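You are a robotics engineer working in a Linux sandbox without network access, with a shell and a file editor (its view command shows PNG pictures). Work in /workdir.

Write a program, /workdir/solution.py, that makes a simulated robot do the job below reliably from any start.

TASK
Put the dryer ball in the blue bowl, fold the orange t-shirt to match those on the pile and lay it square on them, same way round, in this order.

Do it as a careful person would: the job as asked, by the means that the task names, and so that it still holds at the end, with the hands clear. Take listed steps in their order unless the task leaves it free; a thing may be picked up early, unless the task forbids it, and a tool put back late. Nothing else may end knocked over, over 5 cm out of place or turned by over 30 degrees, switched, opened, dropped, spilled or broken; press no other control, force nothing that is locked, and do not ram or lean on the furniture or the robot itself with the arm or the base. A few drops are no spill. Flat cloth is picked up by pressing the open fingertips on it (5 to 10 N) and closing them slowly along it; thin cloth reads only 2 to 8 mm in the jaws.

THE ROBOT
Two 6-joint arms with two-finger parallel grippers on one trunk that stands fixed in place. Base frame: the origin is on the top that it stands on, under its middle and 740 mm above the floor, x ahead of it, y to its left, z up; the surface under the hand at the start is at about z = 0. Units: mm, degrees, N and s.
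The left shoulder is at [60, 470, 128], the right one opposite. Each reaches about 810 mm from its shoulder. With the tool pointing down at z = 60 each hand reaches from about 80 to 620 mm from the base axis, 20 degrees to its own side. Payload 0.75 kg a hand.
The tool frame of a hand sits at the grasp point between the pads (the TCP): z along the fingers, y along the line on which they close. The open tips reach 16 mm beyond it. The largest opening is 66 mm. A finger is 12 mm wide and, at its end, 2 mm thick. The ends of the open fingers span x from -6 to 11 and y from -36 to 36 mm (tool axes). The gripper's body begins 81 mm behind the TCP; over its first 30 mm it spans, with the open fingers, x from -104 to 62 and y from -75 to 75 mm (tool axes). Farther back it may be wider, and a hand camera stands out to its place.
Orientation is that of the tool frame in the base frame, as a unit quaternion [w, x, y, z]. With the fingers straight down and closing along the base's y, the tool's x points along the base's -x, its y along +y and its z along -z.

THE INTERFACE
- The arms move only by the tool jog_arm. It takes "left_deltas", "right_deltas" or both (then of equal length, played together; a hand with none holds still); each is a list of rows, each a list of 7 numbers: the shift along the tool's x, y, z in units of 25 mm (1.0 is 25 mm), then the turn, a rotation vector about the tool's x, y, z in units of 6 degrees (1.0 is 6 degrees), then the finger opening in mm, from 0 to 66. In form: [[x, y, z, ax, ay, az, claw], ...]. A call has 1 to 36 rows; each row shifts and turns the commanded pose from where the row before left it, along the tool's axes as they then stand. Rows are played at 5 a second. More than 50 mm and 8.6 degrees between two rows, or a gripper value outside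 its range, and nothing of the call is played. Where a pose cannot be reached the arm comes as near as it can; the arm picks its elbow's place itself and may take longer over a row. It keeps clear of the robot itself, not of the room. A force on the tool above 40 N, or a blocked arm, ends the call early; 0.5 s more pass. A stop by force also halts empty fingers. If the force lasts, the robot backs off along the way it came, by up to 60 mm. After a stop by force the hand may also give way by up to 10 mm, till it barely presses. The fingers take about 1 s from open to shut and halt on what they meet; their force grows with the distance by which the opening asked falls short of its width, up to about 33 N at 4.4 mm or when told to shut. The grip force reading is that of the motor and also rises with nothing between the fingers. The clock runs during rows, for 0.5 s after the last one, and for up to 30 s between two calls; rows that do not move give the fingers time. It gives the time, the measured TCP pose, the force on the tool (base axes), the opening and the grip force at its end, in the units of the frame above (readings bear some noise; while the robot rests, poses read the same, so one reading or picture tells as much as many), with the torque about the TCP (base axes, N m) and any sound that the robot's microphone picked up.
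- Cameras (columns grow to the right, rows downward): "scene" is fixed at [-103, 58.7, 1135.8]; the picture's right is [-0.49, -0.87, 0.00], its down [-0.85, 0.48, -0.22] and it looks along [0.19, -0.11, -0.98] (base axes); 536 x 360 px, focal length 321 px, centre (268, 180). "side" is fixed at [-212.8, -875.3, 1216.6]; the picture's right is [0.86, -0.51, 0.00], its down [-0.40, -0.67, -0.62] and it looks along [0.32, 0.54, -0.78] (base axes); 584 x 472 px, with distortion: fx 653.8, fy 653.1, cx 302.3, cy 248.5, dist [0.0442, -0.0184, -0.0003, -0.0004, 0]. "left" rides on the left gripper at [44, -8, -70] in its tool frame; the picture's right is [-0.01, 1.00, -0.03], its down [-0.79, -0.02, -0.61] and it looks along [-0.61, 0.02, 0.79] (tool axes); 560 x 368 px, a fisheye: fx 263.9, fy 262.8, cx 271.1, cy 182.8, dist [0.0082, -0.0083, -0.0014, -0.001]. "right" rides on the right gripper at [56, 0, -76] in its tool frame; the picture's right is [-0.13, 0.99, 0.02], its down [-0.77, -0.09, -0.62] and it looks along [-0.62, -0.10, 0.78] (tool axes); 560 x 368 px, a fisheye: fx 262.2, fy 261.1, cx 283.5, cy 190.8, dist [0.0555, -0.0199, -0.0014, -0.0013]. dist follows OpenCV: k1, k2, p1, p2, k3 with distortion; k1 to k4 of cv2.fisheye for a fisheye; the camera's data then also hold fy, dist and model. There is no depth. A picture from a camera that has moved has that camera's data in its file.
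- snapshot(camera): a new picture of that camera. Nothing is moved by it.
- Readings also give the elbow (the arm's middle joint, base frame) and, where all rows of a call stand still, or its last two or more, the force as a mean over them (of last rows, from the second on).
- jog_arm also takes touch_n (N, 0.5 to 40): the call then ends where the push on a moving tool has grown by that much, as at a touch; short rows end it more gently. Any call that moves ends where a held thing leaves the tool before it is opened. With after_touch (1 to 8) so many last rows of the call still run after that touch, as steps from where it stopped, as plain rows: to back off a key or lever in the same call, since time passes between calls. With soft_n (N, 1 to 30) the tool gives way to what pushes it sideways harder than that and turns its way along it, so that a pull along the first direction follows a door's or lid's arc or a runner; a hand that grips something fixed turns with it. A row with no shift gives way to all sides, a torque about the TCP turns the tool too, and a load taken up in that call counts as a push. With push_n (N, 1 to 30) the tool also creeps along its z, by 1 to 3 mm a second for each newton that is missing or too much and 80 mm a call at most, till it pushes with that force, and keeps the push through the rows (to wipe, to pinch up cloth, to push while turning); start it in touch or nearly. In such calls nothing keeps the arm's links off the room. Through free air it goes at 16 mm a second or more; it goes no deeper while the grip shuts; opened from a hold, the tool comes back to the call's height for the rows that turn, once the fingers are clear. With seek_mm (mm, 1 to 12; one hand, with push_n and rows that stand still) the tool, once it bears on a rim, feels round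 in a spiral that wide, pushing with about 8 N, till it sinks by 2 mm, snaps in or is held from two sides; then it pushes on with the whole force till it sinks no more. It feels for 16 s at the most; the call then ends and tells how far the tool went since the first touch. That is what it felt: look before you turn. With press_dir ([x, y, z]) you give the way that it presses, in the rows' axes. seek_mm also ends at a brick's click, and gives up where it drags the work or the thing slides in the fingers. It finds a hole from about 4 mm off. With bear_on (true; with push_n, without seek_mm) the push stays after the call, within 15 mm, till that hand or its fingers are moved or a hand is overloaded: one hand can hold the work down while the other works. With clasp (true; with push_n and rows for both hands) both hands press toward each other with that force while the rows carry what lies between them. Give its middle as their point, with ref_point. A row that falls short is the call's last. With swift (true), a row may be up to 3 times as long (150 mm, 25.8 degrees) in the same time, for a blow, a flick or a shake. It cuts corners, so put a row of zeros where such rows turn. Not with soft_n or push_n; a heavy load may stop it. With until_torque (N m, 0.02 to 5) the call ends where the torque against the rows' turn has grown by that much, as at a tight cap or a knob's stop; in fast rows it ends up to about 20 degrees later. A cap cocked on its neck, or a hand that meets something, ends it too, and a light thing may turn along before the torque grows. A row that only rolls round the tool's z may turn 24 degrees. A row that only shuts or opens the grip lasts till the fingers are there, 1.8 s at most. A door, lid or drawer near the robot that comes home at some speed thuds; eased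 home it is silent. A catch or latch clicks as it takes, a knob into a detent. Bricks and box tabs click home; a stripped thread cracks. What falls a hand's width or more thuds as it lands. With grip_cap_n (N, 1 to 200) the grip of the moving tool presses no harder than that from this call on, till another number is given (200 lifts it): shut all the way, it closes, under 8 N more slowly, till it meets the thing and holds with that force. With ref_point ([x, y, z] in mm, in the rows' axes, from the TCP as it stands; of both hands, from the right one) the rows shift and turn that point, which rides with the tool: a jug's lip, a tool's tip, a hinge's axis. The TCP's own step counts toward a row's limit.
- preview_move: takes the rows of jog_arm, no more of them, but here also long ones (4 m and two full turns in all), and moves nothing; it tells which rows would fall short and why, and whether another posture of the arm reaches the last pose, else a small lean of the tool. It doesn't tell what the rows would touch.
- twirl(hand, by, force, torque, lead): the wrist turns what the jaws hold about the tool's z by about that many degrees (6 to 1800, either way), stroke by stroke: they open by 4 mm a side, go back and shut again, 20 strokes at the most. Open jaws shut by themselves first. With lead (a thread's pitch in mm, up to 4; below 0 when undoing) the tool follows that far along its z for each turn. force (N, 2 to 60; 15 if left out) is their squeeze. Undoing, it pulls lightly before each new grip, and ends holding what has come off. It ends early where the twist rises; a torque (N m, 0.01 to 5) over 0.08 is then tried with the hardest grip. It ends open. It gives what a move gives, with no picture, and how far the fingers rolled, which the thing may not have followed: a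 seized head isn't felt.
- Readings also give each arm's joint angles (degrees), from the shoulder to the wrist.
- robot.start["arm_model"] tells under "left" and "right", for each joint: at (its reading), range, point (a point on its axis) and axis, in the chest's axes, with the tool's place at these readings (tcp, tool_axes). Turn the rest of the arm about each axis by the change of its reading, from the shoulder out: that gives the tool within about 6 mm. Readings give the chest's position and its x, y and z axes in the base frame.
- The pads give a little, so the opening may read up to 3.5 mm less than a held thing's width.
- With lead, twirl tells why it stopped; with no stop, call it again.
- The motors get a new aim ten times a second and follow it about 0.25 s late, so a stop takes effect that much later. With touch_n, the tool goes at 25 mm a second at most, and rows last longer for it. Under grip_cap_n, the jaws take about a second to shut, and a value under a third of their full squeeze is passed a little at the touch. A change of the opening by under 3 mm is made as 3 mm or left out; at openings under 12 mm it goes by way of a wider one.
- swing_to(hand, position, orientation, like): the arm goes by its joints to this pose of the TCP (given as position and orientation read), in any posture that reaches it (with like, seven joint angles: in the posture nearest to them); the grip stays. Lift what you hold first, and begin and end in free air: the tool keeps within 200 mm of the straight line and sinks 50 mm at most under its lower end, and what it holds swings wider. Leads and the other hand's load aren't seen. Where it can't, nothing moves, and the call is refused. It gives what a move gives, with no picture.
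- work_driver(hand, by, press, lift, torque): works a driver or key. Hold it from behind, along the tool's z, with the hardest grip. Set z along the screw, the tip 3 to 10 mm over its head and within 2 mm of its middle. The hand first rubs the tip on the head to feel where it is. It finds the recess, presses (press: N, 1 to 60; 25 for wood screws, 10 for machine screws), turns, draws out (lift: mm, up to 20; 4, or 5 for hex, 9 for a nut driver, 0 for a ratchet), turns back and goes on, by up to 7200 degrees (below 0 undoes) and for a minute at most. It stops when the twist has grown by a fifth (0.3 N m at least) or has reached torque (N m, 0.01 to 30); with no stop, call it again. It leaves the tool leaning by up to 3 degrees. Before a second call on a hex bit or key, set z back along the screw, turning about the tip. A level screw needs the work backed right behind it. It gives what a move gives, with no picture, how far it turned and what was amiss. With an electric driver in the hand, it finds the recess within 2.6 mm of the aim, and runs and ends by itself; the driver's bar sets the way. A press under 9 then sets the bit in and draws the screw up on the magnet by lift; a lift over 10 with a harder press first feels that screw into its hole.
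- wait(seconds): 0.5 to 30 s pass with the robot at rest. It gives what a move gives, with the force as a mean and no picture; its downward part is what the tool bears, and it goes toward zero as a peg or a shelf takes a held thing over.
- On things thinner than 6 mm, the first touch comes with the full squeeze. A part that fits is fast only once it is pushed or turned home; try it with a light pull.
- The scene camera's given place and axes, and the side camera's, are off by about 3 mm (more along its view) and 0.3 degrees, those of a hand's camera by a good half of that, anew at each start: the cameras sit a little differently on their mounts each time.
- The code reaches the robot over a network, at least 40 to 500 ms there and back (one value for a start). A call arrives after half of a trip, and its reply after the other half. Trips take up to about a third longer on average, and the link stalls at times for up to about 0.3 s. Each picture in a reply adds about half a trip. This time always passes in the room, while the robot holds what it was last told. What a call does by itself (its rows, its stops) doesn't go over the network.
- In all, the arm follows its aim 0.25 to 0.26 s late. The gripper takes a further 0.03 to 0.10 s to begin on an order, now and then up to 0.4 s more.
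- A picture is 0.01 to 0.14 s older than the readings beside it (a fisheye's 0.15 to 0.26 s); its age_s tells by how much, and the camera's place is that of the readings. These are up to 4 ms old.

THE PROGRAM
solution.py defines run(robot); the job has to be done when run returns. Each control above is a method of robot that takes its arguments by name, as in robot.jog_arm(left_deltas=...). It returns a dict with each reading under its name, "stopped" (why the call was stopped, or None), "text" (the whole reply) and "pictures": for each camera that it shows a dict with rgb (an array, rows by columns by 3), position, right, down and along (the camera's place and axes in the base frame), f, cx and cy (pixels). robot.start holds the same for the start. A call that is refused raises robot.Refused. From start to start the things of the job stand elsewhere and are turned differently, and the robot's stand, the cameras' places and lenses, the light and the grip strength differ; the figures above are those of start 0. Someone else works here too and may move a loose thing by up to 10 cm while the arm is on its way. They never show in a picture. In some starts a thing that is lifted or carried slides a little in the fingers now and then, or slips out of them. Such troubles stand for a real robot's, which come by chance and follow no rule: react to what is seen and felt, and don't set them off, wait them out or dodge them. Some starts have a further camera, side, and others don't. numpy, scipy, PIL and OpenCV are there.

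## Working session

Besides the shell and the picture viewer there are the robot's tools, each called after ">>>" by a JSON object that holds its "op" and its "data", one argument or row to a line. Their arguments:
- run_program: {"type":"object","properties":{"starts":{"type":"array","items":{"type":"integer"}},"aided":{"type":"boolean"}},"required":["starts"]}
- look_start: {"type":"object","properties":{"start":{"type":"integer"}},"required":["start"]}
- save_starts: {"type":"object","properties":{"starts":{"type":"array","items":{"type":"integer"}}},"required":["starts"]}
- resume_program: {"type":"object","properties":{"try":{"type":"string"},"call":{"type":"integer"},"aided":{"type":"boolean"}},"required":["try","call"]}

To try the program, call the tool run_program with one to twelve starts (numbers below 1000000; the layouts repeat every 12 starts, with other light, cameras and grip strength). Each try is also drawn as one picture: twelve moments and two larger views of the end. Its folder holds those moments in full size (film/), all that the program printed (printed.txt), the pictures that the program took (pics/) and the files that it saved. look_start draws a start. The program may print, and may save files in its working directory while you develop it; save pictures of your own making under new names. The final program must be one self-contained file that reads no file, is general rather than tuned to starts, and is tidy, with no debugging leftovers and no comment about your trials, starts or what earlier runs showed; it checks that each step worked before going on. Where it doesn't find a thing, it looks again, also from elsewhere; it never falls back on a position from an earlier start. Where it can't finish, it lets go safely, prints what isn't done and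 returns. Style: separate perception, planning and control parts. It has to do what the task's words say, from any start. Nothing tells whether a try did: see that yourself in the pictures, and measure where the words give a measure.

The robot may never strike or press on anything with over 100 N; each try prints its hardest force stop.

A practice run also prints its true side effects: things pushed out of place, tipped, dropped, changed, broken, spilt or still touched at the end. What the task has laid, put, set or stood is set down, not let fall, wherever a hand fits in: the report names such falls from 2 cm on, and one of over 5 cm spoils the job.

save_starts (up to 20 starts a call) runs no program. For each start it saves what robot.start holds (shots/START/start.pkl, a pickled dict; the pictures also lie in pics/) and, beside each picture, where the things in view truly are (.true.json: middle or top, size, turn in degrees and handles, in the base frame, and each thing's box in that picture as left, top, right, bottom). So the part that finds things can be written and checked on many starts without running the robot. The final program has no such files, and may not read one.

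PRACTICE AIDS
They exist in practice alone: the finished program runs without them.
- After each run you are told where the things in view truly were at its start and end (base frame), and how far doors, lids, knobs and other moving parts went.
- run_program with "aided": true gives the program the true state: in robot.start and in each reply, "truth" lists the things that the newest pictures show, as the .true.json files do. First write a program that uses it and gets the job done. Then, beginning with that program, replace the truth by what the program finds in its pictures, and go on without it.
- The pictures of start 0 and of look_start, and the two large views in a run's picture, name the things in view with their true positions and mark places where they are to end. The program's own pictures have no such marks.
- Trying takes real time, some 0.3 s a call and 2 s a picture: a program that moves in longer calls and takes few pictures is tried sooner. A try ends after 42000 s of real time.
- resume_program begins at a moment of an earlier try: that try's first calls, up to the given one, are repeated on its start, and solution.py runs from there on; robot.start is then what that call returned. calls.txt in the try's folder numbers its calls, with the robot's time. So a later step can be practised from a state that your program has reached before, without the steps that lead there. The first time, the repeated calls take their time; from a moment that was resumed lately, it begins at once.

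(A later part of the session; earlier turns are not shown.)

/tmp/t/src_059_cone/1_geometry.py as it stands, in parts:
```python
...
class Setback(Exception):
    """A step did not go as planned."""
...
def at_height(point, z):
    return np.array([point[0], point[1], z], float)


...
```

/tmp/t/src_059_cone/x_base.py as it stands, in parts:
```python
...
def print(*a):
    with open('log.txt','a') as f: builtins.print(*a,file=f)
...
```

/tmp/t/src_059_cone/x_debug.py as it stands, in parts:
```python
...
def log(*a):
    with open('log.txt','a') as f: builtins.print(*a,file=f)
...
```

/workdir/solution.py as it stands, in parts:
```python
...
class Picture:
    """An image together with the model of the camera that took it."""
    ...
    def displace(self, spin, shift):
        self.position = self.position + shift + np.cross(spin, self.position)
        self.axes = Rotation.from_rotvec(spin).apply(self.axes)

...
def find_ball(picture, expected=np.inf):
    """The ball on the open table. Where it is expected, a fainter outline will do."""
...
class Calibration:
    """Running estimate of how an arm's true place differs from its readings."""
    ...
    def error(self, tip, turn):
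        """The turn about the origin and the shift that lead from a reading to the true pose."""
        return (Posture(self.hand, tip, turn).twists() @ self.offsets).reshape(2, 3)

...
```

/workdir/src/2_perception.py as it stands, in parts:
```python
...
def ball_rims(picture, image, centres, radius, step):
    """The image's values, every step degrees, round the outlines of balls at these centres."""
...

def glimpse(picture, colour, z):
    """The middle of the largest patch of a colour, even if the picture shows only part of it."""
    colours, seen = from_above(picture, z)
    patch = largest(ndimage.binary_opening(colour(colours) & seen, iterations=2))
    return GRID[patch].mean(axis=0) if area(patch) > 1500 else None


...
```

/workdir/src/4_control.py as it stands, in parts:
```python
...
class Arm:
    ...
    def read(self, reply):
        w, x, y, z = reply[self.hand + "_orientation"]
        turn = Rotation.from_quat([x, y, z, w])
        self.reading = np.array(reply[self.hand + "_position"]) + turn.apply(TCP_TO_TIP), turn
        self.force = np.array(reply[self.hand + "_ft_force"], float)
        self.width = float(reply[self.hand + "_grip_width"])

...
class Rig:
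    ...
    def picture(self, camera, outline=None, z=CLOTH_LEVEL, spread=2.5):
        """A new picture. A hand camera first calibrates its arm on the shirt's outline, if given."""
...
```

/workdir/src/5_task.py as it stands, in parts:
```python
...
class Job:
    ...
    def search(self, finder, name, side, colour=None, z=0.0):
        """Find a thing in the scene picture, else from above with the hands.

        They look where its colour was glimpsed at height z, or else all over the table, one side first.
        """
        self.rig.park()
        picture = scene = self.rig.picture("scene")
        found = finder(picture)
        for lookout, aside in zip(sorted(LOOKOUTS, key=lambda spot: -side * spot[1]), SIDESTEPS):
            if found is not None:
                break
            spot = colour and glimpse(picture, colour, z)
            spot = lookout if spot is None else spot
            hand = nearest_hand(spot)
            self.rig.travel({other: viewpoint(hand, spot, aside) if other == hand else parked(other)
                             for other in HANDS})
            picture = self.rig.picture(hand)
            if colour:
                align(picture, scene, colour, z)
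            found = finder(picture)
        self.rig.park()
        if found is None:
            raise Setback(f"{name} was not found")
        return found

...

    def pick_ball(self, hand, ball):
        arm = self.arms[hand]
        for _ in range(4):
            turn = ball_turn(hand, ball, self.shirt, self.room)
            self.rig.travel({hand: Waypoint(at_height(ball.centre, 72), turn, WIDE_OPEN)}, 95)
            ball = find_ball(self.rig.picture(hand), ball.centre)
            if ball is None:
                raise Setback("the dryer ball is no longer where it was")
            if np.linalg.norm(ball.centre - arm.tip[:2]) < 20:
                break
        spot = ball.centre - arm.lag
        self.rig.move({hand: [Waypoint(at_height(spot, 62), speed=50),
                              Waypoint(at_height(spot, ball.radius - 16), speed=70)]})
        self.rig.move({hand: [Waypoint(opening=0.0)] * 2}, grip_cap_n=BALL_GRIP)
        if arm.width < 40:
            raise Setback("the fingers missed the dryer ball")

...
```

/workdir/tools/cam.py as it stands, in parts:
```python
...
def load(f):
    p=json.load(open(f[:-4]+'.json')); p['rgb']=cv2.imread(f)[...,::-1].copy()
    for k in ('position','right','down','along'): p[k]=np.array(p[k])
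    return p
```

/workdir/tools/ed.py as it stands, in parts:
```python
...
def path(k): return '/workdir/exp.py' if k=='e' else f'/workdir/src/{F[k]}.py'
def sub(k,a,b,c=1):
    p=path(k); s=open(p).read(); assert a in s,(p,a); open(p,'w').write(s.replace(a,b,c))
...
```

View /workdir/v/a.png

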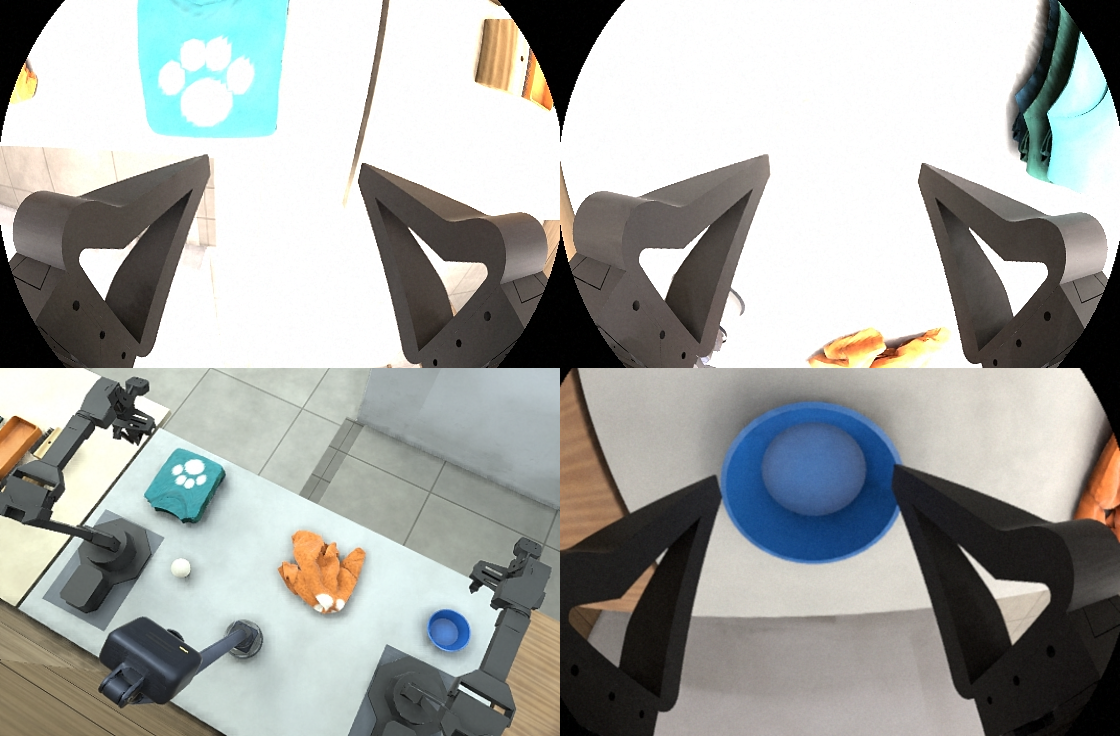

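```bash
cd /workdir; cat > /tmp/t/berr.py <<'E'
import glob,re,numpy as np
R=[]
for f in sorted(glob.glob('runs/0[4-6]*/log.txt')):
    L=open(f).read().split('\n'); b=None; n=0
    for i,l in enumerate(L):
        m=re.match(r'found the dryer ball Round\(centre=array\(\[\s*([-\d.]+),\s*([-\d.]+)\s*\]',l)
        if m: b=np.array([float(m[1]),float(m[2])]); n=0; yaw=None
        m=re.match(r'\s+ball yaw ([-\d.]+)',l)
        if m: n+=1
        m=re.search(r'pick_ball ([lr])\[\s*([-\d]+)\s+([-\d]+)\s+([-\d]+)\].* w([\d.]+)',l)
        if m and b is not None and 40<float(m[5])<62 and n==1:
            R.append((m[1],*(np.array([int(m[2]),int(m[3])])-b),*b)); b=None
for h in 'lr':
    a=np.array([r[1:] for r in R if r[0]==h]); a=a[np.hypot(a[:,0],a[:,1])<25]
    print(h,len(a),'mean',a[:,:2].mean(0).round(1),'sd',a[:,:2].std(0).round(1),'norm pct',np.percentile(np.hypot(a[:,0],a[:,1]),[50,75,90,97]).round(1))
E
python /tmp/t/berr.py; grep -n "def ball_turn" -A28 src/3_planning.py; grep -n "class Picture" -A45 src/1_geometry.py
```

```text
l 125 mean [-3.4 -2.5] sd [8.6 7.9] norm pct [12.1 15.  17.8 19.8]
r 135 mean [-1.2  0.2] sd [5.6 6.5] norm pct [ 7.2 10.1 13.6 16.4]
159:def ball_turn(hand, ball, shirt, room):
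160-    """A turn for taking the ball that leaves both fingers room beside it."""
161-    outward = reach_bearing(hand, ball.centre)
162-    rolls = np.arange(-90, 91, 5)
163-    fingers = np.array([Frame(ball.centre, outward + roll).to_world(list(product((-15, 15), (-50, 50))))
164-                        for roll in rolls])
165-    merits = np.minimum(room.clearance(fingers, shirt).min(axis=1), 20) - 0.05 * np.abs(rolls)
166-    yaw = outward + rolls[np.argmax(merits)]
167-    # The hand leans away from the pile and from its own arm's foot where they are near.
168-    toward_pile = np.sign(heading(yaw) @ (room.pile.frame.origin - ball.centre))
169-    turn = (swung(np.interp(reach(hand, ball.centre), (120, 200), (-20, 0)), outward)
170-            * tool(yaw, toward_pile * np.interp(room.pile.distance(ball.centre), (35, 60), (10, 0)), yaw))
171-    if clears_trunk(hand, at_height(ball.centre - 10 * unit(ball.centre), 0), turn, WIDE_OPEN):
172-        return turn
173-    return standing_turn(hand, ball.centre, yaw + 90, opening=WIDE_OPEN)
174-
175-
176-def face_grip(spot, turn, opening):
177-    """Both fingers gather the cloth toward a spot."""
178-    return [Waypoint(at_height(spot, 0), turn, width) for width in np.linspace(opening, 0, 5)]
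179-
180-
181-def edge_grip(held, outward, span, turn):
182-    """One finger stays on the cloth; the other comes from beyond its edge and sweeps that up."""
183-    return [Waypoint(at_height(held[:2] + width / 2 * heading(outward), 0), turn, width)
184-            for width in np.linspace(min(span, WIDE_OPEN), 0, 5)]
185-
186-
187-def plough_grip(held, inward, span, yaw, thickness):
168:class Picture:
169-    """An image together with the model of the camera that took it."""
170-
171-    def __init__(self, data):
172-        self.rgb = np.asarray(data["rgb"], np.float32)
173-        self.position = np.array(data["position"], float)
174-        self.axes = np.array([data["right"], data["down"], data["along"]], float)
175-        self.focal = np.array([data["f"], data.get("fy", data["f"])], float)
176-        self.centre = np.array([data["cx"], data["cy"]], float) - 0.5
177-        self.fisheye = data.get("model") == "fisheye"
178-        self.dist = np.array(data.get("dist", np.zeros(5)), float)
179-
180-    def displace(self, spin, shift):
181-        self.position = self.position + shift + np.cross(spin, self.position)
182-        self.axes = Rotation.from_rotvec(spin).apply(self.axes)
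183-
184-    def project(self, points):
185-        """Pixels of the points; far outside the image for those that the lens does not show."""
186-        x, y, z = np.moveaxis((np.asarray(points, float) - self.position) @ self.axes.T, -1, 0)
187-        k = self.dist
188-        radius = np.maximum(np.hypot(x, y), 1e-9)
189-        angle = np.arctan2(radius, z)
190-        if self.fisheye:
191-            scale = angle * np.polyval([*k[3::-1], 1.0], angle**2) / radius
192-            a, b = x * scale, y * scale
193-        else:
194-            x, y = x / np.maximum(z, 1.0), y / np.maximum(z, 1.0)
195-            r2 = x * x + y * y
196-            scale = 1 + r2 * (k[0] + r2 * (k[1] + r2 * k[4]))
197-            a = x * scale + 2 * k[2] * x * y + k[3] * (r2 + 2 * x * x)
198-            b = y * scale + 2 * k[3] * x * y + k[2] * (r2 + 2 * y * y)
199-        pixels = np.stack([a, b], -1) * self.focal + self.centre
200-        return np.where((angle < 0.98)[..., None], pixels, -1e4)
201-
202-    def shows(self, pixels, margin=2):
203-        size = np.array(self.rgb.shape[1::-1])
204-        return np.all((pixels >= margin) & (pixels <= size - 1 - margin), axis=-1)
205-
206-    def rays(self, pixels):
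207-        points = ((np.asarray(pixels, float) - self.centre) / self.focal).reshape(-1, 1, 2)
208-        undistort = cv2.fisheye.undistortPoints if self.fisheye else cv2.undistortPoints
209-        flat = undistort(points, np.eye(3), self.dist).reshape(-1, 2)
210-        rays = np.column_stack([flat, np.ones(len(flat))]) @ self.axes
211-        return rays / np.linalg.norm(rays, axis=1, keepdims=True)
212-
213-
```

```bash
cd /workdir; cat runs/062_start420/pics/039_left.json; echo; cat tools/st.py | head -40; cat src/x_debug.py; ls runs/062_start420; grep -n "def viewpoint" -A10 src/3_planning.py; sed -n '/def spread_shirt/,/def fold_sides/p' src/5_task.py
```

```text
{"position": [91.6, 309.4, 163.4], "right": [0.9643, 0.2646, -0.0084], "down": [0.2315, -0.8275, 0.5115], "along": [0.1283, -0.4952, -0.8592], "f": 248.3, "cx": 280.9, "cy": 182.8, "fy": 247.3, "dist": [0.0462, -0.0202, -0.0018, -0.0006], "model": "fisheye", "age_s": 0.198}
"""st.py run[:starts] [slice] [mm/px] [cols] [y0,y1]: top views; one scene picture after each side picture (i.e. after each handling)"""
from mm import *
def scenes(d):
    fs=[f for f in sorted(glob.glob(d+'/pics/*.png')) if not os.path.basename(f).startswith('000')]
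    out=[];want=False
    for f in fs:
        if f.endswith('side.png'): want=True
        elif f.endswith('scene.png') and want: out.append(f); want=False
    return out
if __name__=='__main__':
    sl=sys.argv[2] if len(sys.argv)>2 else ':'; k=float(sys.argv[3]) if len(sys.argv)>3 else 2.8
    y0,y1=eval(sys.argv[5]) if len(sys.argv)>5 else (-310,480)
    rows=[]
    for d in dirs(sys.argv[1]):
        fs=eval(f'scenes(d)[{sl}]'); r=[top(load(f),0,-40,520,y0,y1,k,False) for f in fs]
        for t,f in zip(r,fs): cv2.putText(t,d.split('start')[-1]+':'+os.path.basename(f)[:3],(2,12),0,0.45,(0,0,255),1)
        if r: rows.append(r)
    n=max(map(len,rows)); c=int(sys.argv[4]) if len(sys.argv)>4 else n
    cv2.imwrite('/workdir/v/a.png',grid(sum([r+[r[0]*0]*(n-len(r)) for r in rows],[]),c))
# ---------------- development only
import os,time,pickle,builtins,traceback
np.set_printoptions(suppress=True,precision=1,linewidth=200)
def log(*a):
    with open('log.txt','a') as f: builtins.print(*a,file=f)
START=int(os.getcwd().split('start')[-1].split('_')[0]) if 'start' in os.getcwd() else 0
PICS={}
class Spy:
    def __init__(s,robot):
        s.r=robot; s.start=robot.start; s.Refused=robot.Refused; s.n=0; s.t0=time.time(); s.rig=None; s.truth=[]; s.ball=(0,0,0)
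    def __getattr__(s,name):
        def call(**k):
            r=getattr(s.r,name)(**k); s.n+=1
            if name=='snapshot':
                s.truth=r.get('truth',[]); PICS.setdefault(k['camera'],[]).append(s.n)
                for t in s.truth:
                    if t['name'].startswith('orange') and k['camera']=='scene': log('   truth',s.n,np.int_(t['own_corners']).tolist(),'neck',t['neck'],'open',t['lies_open'],'top',t['top_z'],'box',np.int_(t['corners'])[:,:2].tolist())
                    if t['name']=='folded t-shirt' and k['camera']=='scene': log('   slab',s.n,*t['centre'],t['yaw'])
                    if t['name']=='dryer ball' and np.linalg.norm(np.subtract(t['centre'],s.ball))>1: s.ball=t['centre']; log('   true ball',t['centre'])
            elif 'time_s' in r and s.rig:
                who='/'.join([f.name for f in traceback.extract_stack()[:-1] if f.name not in('move','_play','travel')][-2:])
                out=[]
                for h,a in s.rig.arms.items():
                    if h+'_deltas' in k or name!='jog_arm':
                        a.read(r); lean=np.degrees(np.arccos(min(1,-a.reading[1].as_matrix()[2,2])))
                        out.append(f"{h[0]}{np.int_(a.tip.round())} e{np.int_((a.tip-a.goal.tip).round())} F{np.int_(a.force.round())} w{a.width} L{lean:.0f}")
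                log(' '.join(f"[{s.n} {r['time_s']:.0f}s/{time.time()-s.t0:.0f}] {who} {' | '.join(out)}".split()))
                extra=[l for l in r['text'].split('\n') if l and not l.startswith(('time_s','left_','right_','chest','left joints','right joints','stops so'))]
                if extra: log('   !!',extra)
            if s.rig:
                os.makedirs('st',exist_ok=True)
                pickle.dump({h:(a.command,a.opening,a.calibration.offsets,a.calibration.information,a.reading) for h,a in s.rig.arms.items()},open(f'st/{s.n}.pkl','wb'))
            return r
        return call
def resume(robot,tr,n):
    spy=Spy(robot); spy.n=n
    if 'left_position' not in spy.start: spy.start=spy.wait(seconds=0.5)
    rig=Rig(spy); spy.rig=rig
    for h,v in pickle.load(open(f'/workdir/runs/{tr}/st/{n}.pkl','rb')).items():
        a=rig.arms[h]; a.command,a.opening,a.calibration.offsets,a.calibration.information=v[:4]
    job=Job(spy); job.rig=rig; job.arms=rig.arms; return job
RUN=int(os.path.basename(os.getcwd())[:3]) if os.path.basename(os.getcwd())[:3].isdigit() else 0

Frame.__repr__=lambda f:f'F({f.origin},{f.angle:.1f})'
def after(owner,name,fn):
    old=getattr(owner,name) if owner else globals()[name]
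    def new(*a,**k):
        r=old(*a,**k); fn(r,*a); return r
    new.__code__=new.__code__.replace(co_name='move')
    if owner: setattr(owner,name,new)
    else: globals()[name]=new
JOB=[]
def _job(r,j,robot): robot.rig=j.rig; JOB.append(j)
after(Job,'__init__',_job)
def _sb(s,*a): Exception.__init__(s,*a); log('SETBACK',*a,[f.name for f in traceback.extract_stack()[-5:-1]])
Setback.__init__=_sb
after(Job,'free_hands',lambda r,j:log('NOTE free_hands',traceback.format_exc()[-300:].replace('\n',' ')))
after(Job,'search',lambda r,j,f,name,*a:log('found',name,r))
after(Job,'track_pile',lambda r,j:log('shift',r))
after(None,'has_moved',lambda r,p,c,*a:r and log('MOVED',c.__name__))
after(Job,'sight_bowl',lambda r,*a:log('NOTE bowl',r))
after(None,'shifting',lambda r,p,pl,z:log('NOTE drag',pl.origin-p.frame.origin,z))
after(None,'ball_turn',lambda r,h,b,*a:log('   ball yaw',wrapped(yaw_of(r)-reach_bearing(h,b.centre))))
after(None,'fit_body',lambda r,*a:log('body',r))
after(None,'reach_beyond',lambda r,*a:log('   beyond',r))
_let=Rig.let_go
def _lg(s,h):
    who=traceback.extract_stack()[-2].name
    if who=='take': log('MISS')
    elif 'side' in s.robot.start['pictures']: s.picture('side')
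    _let(s,h)
Rig.let_go=_lg
real_run=run
def run(robot):
    try: go(Spy(robot))
    except Exception as e: log('FAIL',traceback.format_exc()); print('FAIL',repr(e)[:90])
calls.txt
film
film.png
log.txt
pics
printed.txt
solution.py
st
69:def viewpoint(hand, point, aside=0.0):
70-    """A high pose from which the hand's camera looks down on a point, between the open fingers."""
71-    outward = reach_bearing(hand, point)
72-    point = point + max(190 - reach(hand, point), 0) * heading(outward)
73-    yaw = 90 * round((outward + 120 * SIDE[hand]) / 90)
74-    turn = tool(yaw, 20, yaw + 180)
75-    from_camera = turn.apply([-50.0, -(12 + aside) * SIDE[hand], 88.0])
76-    for height in range(470, 290, -20):
77-        tip = at_height(point + 18 * heading(yaw), height) + from_camera
78-        if Posture(hand, tip, turn).stretch < 580:
79-            break
    def spread_shirt(self):
        """Bring the shirt to lie flat and face down, with its hem toward the robot."""
        self.make_room()
        for _ in range(7):
            shirt = self.look_at_shirt()
            self.body = body = fit_body(shirt.outline)
            if body is None or body.match < 0.6:
                self.handle(lambda *cloth: stretching(*cloth, self.room), 20, 8)
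            elif not lies_spread(shirt, body):
                self.handle(lambda *cloth: spreading(*cloth, self.body, self.room))
            else:
                self.rig.stroke(flattening(body))
                self.body = fit_body(self.look_at_shirt().outline) or body
                return
        raise Setback("the t-shirt could not be spread out")

    def fold_side(self, hand):
        """Lay the sleeve over, then the hem's corner. The other side shows how the shirt turns meanwhile."""
        side = SIDE[hand]
        margins = self.look_at_shirt().margins(self.body.frame, -side)
        for _ in range(5):
            if self.shirt.half_width(self.body.frame, 320, side) > 135:
                self.handle(lambda *cloth: sleeve_fold(*cloth, self.body, hand, self.room))
            elif flares(self.shirt, self.body, side):
                self.handle(lambda *cloth: corner_fold(*cloth, self.body, hand, self.room), 5, 4)
            else:
                return
            self.body = realigned(self.body, self.look_at_shirt(), -side, margins)
        raise Setback(f"the t-shirt's {hand} side did not stay folded")

    def fold_sides(self):
```

```bash
cd /workdir/tools; cat > /tmp/t/berr2.py <<'E'
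import sys; sys.path[:0]=['/workdir','/workdir/tools']
from st import *
import solution as S, pickle, re
from multiprocessing import Pool
S.log=lambda *a:0
def one(d):
    try:
        L=open(d+'/log.txt').read().split('\n'); b=None
        for i,l in enumerate(L):
            m=re.match(r'found the dryer ball Round\(centre=array\(\[\s*([-\d.]+),\s*([-\d.]+)\s*\]',l)
            if m: b=np.array([float(m[1]),float(m[2])])
            m=re.match(r'\[(\d+) .*pick_ball ([lr])\[',l)
            if m: n=int(m[1]); h={'l':'left','r':'right'}[m[2]]; break
        fs=[f for f in sorted(glob.glob(d+f'/pics/*_{h}.png')) if int(os.path.basename(f).split('_')[0])>=n]
        def state(k): return pickle.load(open(d+f'/st/{k}.pkl','rb'))[h]
        while 'pick_ball' in L[i+1] and L[i+1].startswith(f'[{n+1} '): n+=1; i+=1
        s0=state(n+1)
        out=[]; prev=None; k=n+1
        while len(out)<3:
            s=state(k); k+=1
            if prev is None or not np.allclose(prev,s[2]):
                prev=s[2]; c=S.Calibration(h); c.offsets=s[2]
                p=S.Picture(load(fs[0])); p.displace(*c.error(*s0[4]))
                out.append(S.find_ball(p,b).centre-b)
        return h,np.array(out),b
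    except Exception as e: return None
with Pool(12) as P: R=[r for r in P.map(one,sorted(glob.glob('/workdir/runs/0[56]*'))) if r]
for h in ('left','right'):
    a=np.array([r[1] for r in R if r[0]==h]); a=a[np.linalg.norm(a[:,0],axis=1)<25]
    for j in range(3): print(h,j,len(a),a[:,j].mean(0).round(1),a[:,j].std(0).round(1),np.percentile(np.linalg.norm(a[:,j],axis=1),[50,75,90,97]).round(1))
E
python /tmp/t/berr2.py
```

```text
left 0 91 [-1.8 -0.8] [9.9 8.2] [11.4 15.9 20.  22.9]
left 1 91 [-2.3  0.9] [7.7 7.5] [ 9.2 12.  16.1 25.9]
left 2 91 [-1.9  2.1] [6.4 7. ] [ 7.6  9.9 13.4 27.9]Traceback (most recent call last):
  File "/tmp/t/berr2.py", line 29, in <module>
    a=np.array([r[1] for r in R if r[0]==h]); a=a[np.linalg.norm(a[:,0],axis=1)<25]
                                                                 ~^^^^^
IndexError: too many indices for array: array is 1-dimensional, but 2 were indexed
```

```bash
cd /workdir/tools; python - <<'E'
from ed import *
sub('q','''def glimpse(picture, colour, z):''','''def burnt_out(picture, ball):
    """Whether the picture is pure white round the ball's place, so that it cannot show the ball."""
    centres = at_height(ball.centre, ball.radius)[None]
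    return np.median(ball_rims(picture, picture.rgb, centres, ball.radius, 15)) > 250


def glimpse(picture, colour, z):''')
sub('t','''    def pick_ball(self, hand, ball):
''','''    def pick_ball(self, hand, ball):
        """Take the ball where the hand's camera sees it or, if that is dazzled, where it was just located."""
''')
sub('t','''            ball = find_ball(self.rig.picture(hand), ball.centre)
            if ball is None:
                raise Setback("the dryer ball is no longer where it was")
''','''            picture = self.rig.picture(hand)
            seen = find_ball(picture, ball.centre)
            if seen is None and not burnt_out(picture, ball):
                raise Setback("the dryer ball is no longer where it was")
            ball = seen or ball
''')
E
sed -i 's/S.find_ball=lambda p,e=None: B if e is None else/S.find_ball=lambda p,e=np.inf: B if np.ndim(e)==0 else/' /tmp/t/smoke.py
cd /workdir; ./mk; python /tmp/t/pl.py > /tmp/t/pl.out; grep -c 'FAIL\|WRAP' /tmp/t/pl.out; cd tools; python /tmp/t/smoke.py | grep -c FAIL; cd ..; awk 'length>110' src/[1-5]*.py; cat exp.py; sed -n '/def fold_sides/,$p' src/5_task.py
```

```text
unused ['START']
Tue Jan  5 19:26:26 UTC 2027
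0
0
def prof(name,sh,F,levels):
    log('PROF',name,*[f"{sh.extent(F.point(a,0),F.angle+90):.0f}+{sh.extent(F.point(a,0),F.angle-90):.0f}" for a in levels])
def final(j):
    rig=j.rig; pile=j.room.pile; rig.park(); rig.picture('side')
    rig.travel({'left':viewpoint('left',np.clip(pile.frame.origin,0,(330,400)))}); rig.picture('left'); log('TOPVIEW',len(PICS['left'])); f=j.locate_stacked_shirt()
    prof(f'final L{f.length:.0f} W{f.width:.0f} a{f.frame.angle-pile.frame.angle:.0f} {np.int_(pile.frame.to_local(f.frame.origin))}',j.shirt,pile.frame,())
after(None,'drawing_in',lambda r,sh,d,b,f:prof('strip',sh,b.frame,(25,200,340)))
after(Job,'locate_parcel',lambda r,j:prof(f'parcel L{r.length:.0f} W{r.width:.0f}',j.shirt,r.frame,()))
def go(robot):
    real_run(robot); final(JOB[0])
after(Job,'locate_stacked_shirt',lambda f,j:log(f'STACKED L{f.length:.0f} W{f.width:.0f} a{f.frame.angle-j.room.pile.frame.angle:.0f} {np.int_(j.room.pile.frame.to_local(f.frame.origin))}'))
    def fold_sides(self):
        for hand in HANDS:
            self.fold_side(hand)

    def clear_hem(self):
        """Draw the strip ahead till the fingers fit between its hem and the trunk."""
        for _ in range(4):
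            shirt = self.look_at_shirt()
            grips = drawing_in(shirt, 0, self.body, self.rig.fits).grips
            if all(self.rig.fits(hand, grip[0]) for hand, grip in grips.items()):
                return
            strip = box_around(shirt.mask, self.body.frame.angle)
            self.rig.stroke(shifting(strip, strip.frame.moved(12), 2 * CLOTH_LEVEL))
            self.follow_shirt()
        raise Setback("the t-shirt's hem lies too close to the trunk")

    def fold_in_half(self):
        """Lay the hem over toward the collar, which is looked for while the hem is held up."""
        if box_around(self.look_at_shirt().mask, self.body.frame.angle).length > 300:
            self.clear_hem()
            handling = self.take(lambda *cloth: drawing_in(*cloth, self.body, self.rig.fits), 6, 4)
            frame = self.shirt.centre_line(self.body.frame, 40, 330)
            self.carry(handling.paths)
            collar = find_collar([self.rig.picture(camera) for camera in ("scene", *HANDS)], frame)
            if collar is None:
                raise Setback("the t-shirt's collar was not seen")
            self.lay(half_fold(handling.grips, collar))
        self.locate_parcel()

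    # ---- the pile --------------------------------------------------------------------

    def track_pile(self):
        """Look how far the pile is from home. Once covered, it has moved as the shirt on top has."""
        if self.top_shirt is None:
            pile = self.locate_pile()
        else:
            pile, before, self.top_shirt = self.room.pile, self.top_shirt, self.locate_stacked_shirt()
            pile = pile._replace(frame=pile.frame.carried(before.frame, self.top_shirt.frame))
        self.room = self.room.with_pile(pile)
        return self.pile_home.to_local(pile.frame.origin)[1]

    def slide_pile(self, shift, goal):
        first, *rest = sliding(self.room.pile, shift, goal)
        self.rig.travel({"left": first}, 130)
        self.rig.feel_table("left", first.tip, first.turn)
        self.rig.move({"left": [first, *rest]})
        self.rig.travel({"left": parked("left")}, 140)

    def make_room(self):
        self.survey()
        distance = self.room.slide_for_room()
        if distance:
            shift = self.track_pile()
            self.slide_pile(shift, shift + distance)
            self.track_pile()

    def bring_pile_in_reach(self, parcel, hang):
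        """Gives how far beyond its place on the pile the hands can then take the parcel."""
        reaches = self.arms["right"].command_for
        for least in (24, 16, 8, 0):
            shift = self.track_pile()
            beyond = reach_beyond(self.room.pile, parcel, hang, reaches)
            if beyond >= least:
                return min(beyond, 34)
            goal = slide_for_reach(self.room.pile, shift, parcel, hang, reaches)
            parcel = self.locate_parcel()
            place = making_way(parcel, hang, self.room.with_pile(slid(self.room.pile, shift, goal)))
            if np.linalg.norm(place.origin - parcel.frame.origin) > 15:
                self.rig.stroke(shifting(parcel, place, PARCEL_LEVEL))
                self.rig.park()
            self.slide_pile(shift, goal)
        raise Setback("the pile could not be brought within reach")

    def put_pile_back(self):
        for tolerance in (18, 18, 25, 35):
            shift = self.track_pile()
            if abs(shift) < tolerance:
                return
            self.slide_pile(shift, 0)
        raise Setback("the pile did not slide back")

    def lift_parcel(self, parcel, hang, inset):
        """Lift the parcel and give the hands' holds.

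        If its lower half stays behind, or the pile is moved meanwhile, lay it back and give None.
        """
        pile = teal(from_above(self.rig.picture("scene"), PILE_TOP)[0])
        handling = self.take(lambda cloth, deeper: lifting(cloth, deeper + inset, parcel, hang),
                             PARCEL_LEVEL, 4)
        parcel = box_around(self.shirt.mask, parcel.frame.angle)
        holds = self.carry(handling.paths)
        picture = self.rig.picture("scene")
        whole = Shirt([picture], PARCEL_LEVEL).far_end(parcel.frame)[0] < parcel.length / 2 - 12
        if whole and not has_moved(picture, teal, PILE_TOP, pile):
            return holds
        self.lay(laying_back(handling, holds))
        return None

    def stack(self):
        for inset in (0, 8, 16):
            parcel = self.locate_parcel()
            hang = parcel.length - HEM_SHORT - 19 - inset
            beyond = self.bring_pile_in_reach(parcel, hang)
            holds = self.lift_parcel(parcel, hang, inset)
            if holds:
                break
        else:
            raise Setback("the folded t-shirt could not be lifted whole")
        holds = self.carry(stacking(holds, parcel, hang, self.room.pile, beyond))
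        self.rig.let_go(HANDS)
        with suppress(Setback):
            self.rig.stroke(smoothing(holds))
        parcel = self.persist(self.locate_stacked_shirt, 2)
        if self.room.pile.distance(parcel.frame.origin) > -30:
            raise Setback("the t-shirt did not stay on the pile")
        self.top_shirt = parcel

    def square_up(self):
        """Shift the folded shirt if it lies off the pile's middle, and check how it lies."""
        pile = self.room.pile
        for tolerance in (16, 21, 25):
            if self.top_shirt.mismatch(self.top_shirt._replace(frame=pile.frame)) < tolerance:
                break
            self.rig.stroke(shifting(self.top_shirt, pile.frame, STACK_LEVEL))
            self.top_shirt = self.locate_stacked_shirt()
        if not shows_front(self.shirt, self.top_shirt):
            raise Setback("the folded t-shirt does not lie the same way round as the others")
        if self.top_shirt.mismatch(pile.grown(PILE_RIM)) > 25:
            raise Setback("the folded t-shirt's edges do not match the pile's")


def run(robot):
    job = Job(robot)
    steps = [("finding the things on the table", job.get_bearings, 2),
             ("putting the dryer ball in the blue bowl", job.put_ball_in_bowl, 5),
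             ("spreading the t-shirt out", job.spread_shirt, 2),
             ("folding the t-shirt's sides in", job.fold_sides, 3),
             ("folding the t-shirt in half", job.fold_in_half, 3),
             ("laying the t-shirt on the pile", job.stack, 3),
             ("squaring the t-shirt up on the pile", job.square_up, 1)]
    while steps and job.attempt(*steps[0]):
        del steps[0]
    for name, _, _ in steps[1:]:
        print(f"Not done: {name}.")
    if job.pile_home:
        job.attempt("leaving the pile in its place", job.put_pile_back, 2)
```

>>> {"op": "run_program", "data": {
  "starts": [420,380,384,387,395,398,404,412,414,417,431,433]
}}

```text
start 420: the simulator could not run this start; take another

start 380: the simulator could not run this start; take another

start 384: the simulator could not run this start; take another

start 387: the simulator could not run this start; take another

start 395: the simulator could not run this start; take another

start 398: the simulator could not run this start; take another

start 404: the simulator could not run this start; take another

start 412: the simulator could not run this start; take another

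start 414: the simulator could not run this start; take another

start 417: the simulator could not run this start; take another

start 431: the simulator could not run this start; take another

start 433: the simulator could not run this start; take another
```

```bash
cd /workdir; ls -d runs/06[23]* | tail -14; df -h /workdir /tmp; du -sh runs; free -g; ps aux --sort=-%cpu | head -5; python -c "import solution"
```

```text
runs/062_start429
runs/062_start430
runs/063_start380
runs/063_start384
runs/063_start387
runs/063_start395
runs/063_start398
runs/063_start404
runs/063_start412
runs/063_start414
runs/063_start417
runs/063_start420
runs/063_start431
runs/063_start433
Filesystem      Size  Used Avail Use% Mounted on
/dev/vda        252G   12G   71G  14% /
/dev/vda        252G   12G   71G  14% /
9.2G	runs
               total        used        free      shared  buff/cache   available
Mem:               3           0           3           0           0           3
Swap:              0           0           0
USER       PID %CPU %MEM    VSZ   RSS TTY      STAT START   TIME COMMAND
root     25190  0.6  0.0      0     0 ?        I    13:51   2:11 [kdamond.0]
root         1  0.4  0.3  68716 15952 ?        S<Ll Jan04   7:39 /process_api --firecracker-init --addr 0.0.0.0:2024 --max-ws-buffer-size 32768 --block-local-connections --log-vsock-port 5002 --control-vsock-port 5001 --listen-vsock-port 2024 --tcp-readiness-only --auth-required
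root     30141  0.0  0.0      0     0 ?        I    19:26   0:01 [kworker/1:1-events]
```

```bash
cd /workdir; for d in runs/063_*; do echo $d $(ls $d) $(ls $d/pics 2>/dev/null | wc -l); tail -n1 $d/log.txt 2>/dev/null | cut -c1-140; done; grep -n "ball" runs/063_start420/log.txt | cut -c1-150 | head -40
```

```text
runs/063_start380 log.txt pics printed.txt solution.py st 132
[158 247s/954] take/pinch l[103 70 4] e[-4 -4 10] F[-1 6 13] w2.3 L16 | r[106 -43 4] e[-4 1 8] F[-3 -6 9] w2.0 L14
runs/063_start384 log.txt pics printed.txt solution.py st 118
[146 270s/973] _lg/let_go r[ 93 -11 63] e[ -3 -5 -16] F[ 0 0 -5] w24.5 L36
runs/063_start387 log.txt pics printed.txt solution.py st 120
[157 284s/962] pinch/press r[ 148 -180 0] e[1 2 6] F[-1 -3 14] w39.4 L2
runs/063_start395 log.txt pics printed.txt solution.py st 124
[157 266s/951] pinch/press r[ 137 -142 4] e[-1 1 5] F[1 1 4] w38.0 L1
runs/063_start398 log.txt pics printed.txt solution.py st 118
[151 243s/943] handle/lay r[108 -11 20] e[ 4 -2 3] F[ -2 -17 0] w3.6 L36
runs/063_start404 log.txt pics printed.txt solution.py st 132
[156 254s/939] pinch/press l[67 57 5] e[-1 -3 8] F[ 0 0 12] w30.4 L15 | r[ 71 -55 4] e[1 2 7] F[0 0 8] w35.4 L14
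runs/063_start412 log.txt pics printed.txt solution.py st 132
[158 245s/956] pinch/press r[ 93 -80 3] e[-1 3 8] F[ 0 -1 9] w35.6 L15
runs/063_start414 log.txt pics printed.txt solution.py st 136
[163 290s/945] take/approach l[104 80 49] e[0 0 7] F[0 0 4] w33.8 L15 | r[100 -41 44] e[3 0 2] F[2 1 3] w34.3 L13
runs/063_start417 log.txt pics printed.txt solution.py st 118
[150 238s/939] _lg/let_go r[106 -44 18] e[ 1 -3 1] F[ -2 -14 1] w23.8 L36
runs/063_start420 log.txt pics printed.txt solution.py st 148
[178 263s/975] slide_pile/feel_table l[353 522 9] e[-3 1 4] F[0 1 4] w13.9 L28
runs/063_start431 log.txt pics printed.txt solution.py st 138
[160 251s/943] fold_in_half/carry l[109 49 196] e[-2 3 -8] F[ 0 0 -4] w3.0 L12 | r[125 -71 195] e[ -3 -2 -10] F[ 0 1 -5] w2.2 L14
runs/063_start433 log.txt pics printed.txt solution.py st 120
[145 228s/939] handle/lay r[103 -11 19] e[ 0 -3 2] F[ -2 -15 0] w2.4 L34
6:found the dryer ball Round(centre=array([105., 261.]), radius=np.float64(28.0))
28:[30 35s/30] put_ball_in_bowl/sight_bowl r[ 235 -488 88] e[1 0 3] F[1 0 4] w66.0 L1
31:found the dryer ball Round(centre=array([105., 261.]), radius=np.float64(28.0))
32:   ball yaw 0.0
33:[34 42s/39] put_ball_in_bowl/pick_ball l[107 261 75] e[2 0 3] F[0 0 3] w66.0 L0
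34:[36 45s/43] put_ball_in_bowl/pick_ball l[102 260 15] e[ 0 -1 3] F[ 0 -1 4] w66.0 L1
35:[37 47s/44] put_ball_in_bowl/pick_ball l[103 261 13] e[0 0 1] F[1 2 4] w52.2 L0
36:[38 51s/48] move_ball_to/carry_ball l[126 0 75] e[0 0 5] F[ 1 -1 3] w52.2 L0
37:[39 53s/49] move_ball_to/press l[126 1 13] e[0 1 5] F[ 0 -2 3] w52.2 L0
38:[40 53s/50] move_ball_to/press l[127 0 12] e[ 0 0 10] F[ 0 2 13] w52.2 L0
39:[41 55s/52] put_ball_in_bowl/move_ball_to l[126 0 12] e[ 0 0 10] F[-2 4 1] w66.0 L0
40:[42 57s/52] put_ball_in_bowl/move_ball_to l[125 5 49] e[ -1 6 -13] F[ 1 -1 -5] w66.0 L2
42:found the dryer ball Round(centre=array([138.,  -3.]), radius=np.float64(28.0))
43:   ball yaw 10.0
44:[45 66s/61] put_ball_in_bowl/pick_ball r[137 -4 74] e[-1 -1 2] F[-1 -2 3] w66.0 L0
45:[47 69s/66] put_ball_in_bowl/pick_ball r[127 0 17] e[ 1 -1 4] F[1 2 4] w66.0 L0
46:[48 71s/67] put_ball_in_bowl/pick_ball r[127 0 16] e[ 1 -1 3] F[0 3 8] w54.6 L0
47:[49 77s/73] put_ball_in_bowl/carry_ball r[ 359 -530 76] e[-1 1 6] F[1 0 4] w54.6 L1
48:[51 80s/75] move_ball_to/carry_ball r[ 271 -489 75] e[-1 1 5] F[ 1 -1 4] w54.6 L1
49:[52 81s/77] move_ball_to/press r[ 274 -491 17] e[1 1 6] F[-1 1 12] w54.6 L1
50:[53 82s/78] put_ball_in_bowl/move_ball_to r[ 273 -491 15] e[1 0 4] F[ 1 -1 4] w65.6 L1
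51:[54 84s/79] put_ball_in_bowl/move_ball_to r[ 268 -491 67] e[-4 0 -4] F[ 0 0 -5] w65.6 L0
```

```bash
cd /workdir; cp -r src /tmp/t/src_063; cat mkf; ./mkf; wc solution.py; grep -n "log(\|pickle\|open(\|TODO\|debug\|start [0-9]" solution.py; awk 'length>110' solution.py; sed -n 1,40p solution.py; python -m pyflakes solution.py 2>&1 | head
```

```text
#!/bin/sh
cd /workdir; cat src/[1-5]_*.py > solution.py; python tools/lint.py solution.py; date
unused []
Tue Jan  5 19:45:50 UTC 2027
 1876 10262 89445 solution.py
"""Put the dryer ball in the bowl, then spread, fold and stack the orange t-shirt.

Lengths are in mm and angles in degrees. Places are given in the world frame: the base frame
as the scene camera sees it, with the table top at z = 0.
"""
from collections import namedtuple
from contextlib import suppress
from itertools import product, takewhile

import cv2
import numpy as np
from scipy import ndimage
from scipy.spatial import cKDTree
from scipy.spatial.transform import Rotation

# ======================================================================================
# Geometry
# ======================================================================================

HANDS = ("left", "right")
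SIDE = {"left": 1, "right": -1}
SHOULDER = {"left": np.array([60.0, 470.0, 128.0]), "right": np.array([60.0, -470.0, 128.0])}
UPPER_ARM, FOREARM, WRIST_TO_TIP = 305.9, 300.0, 215.7
TCP_TO_TIP = np.array([0.0, 0.0, 16.0])
UP = np.array([0.0, 0.0, 1.0])
TRUNK_RADIUS = 55.0
# Outer points of the gripper's body, in tool axes from the fingertips.
GRIPPER_BODY = np.array([(-104, 0, -97), (-50, 0, -97), (0, 75, -97), (0, -75, -97), (62, 0, -97)], float)


class Setback(Exception):
    """A step did not go as planned."""


def unit(vector):
    return np.asarray(vector, float) / max(np.linalg.norm(vector), 1e-9)


def heading(angle):
    return np.array([np.cos(np.radians(angle)), np.sin(np.radians(angle))])
python3.13: No module named pyflakes
```

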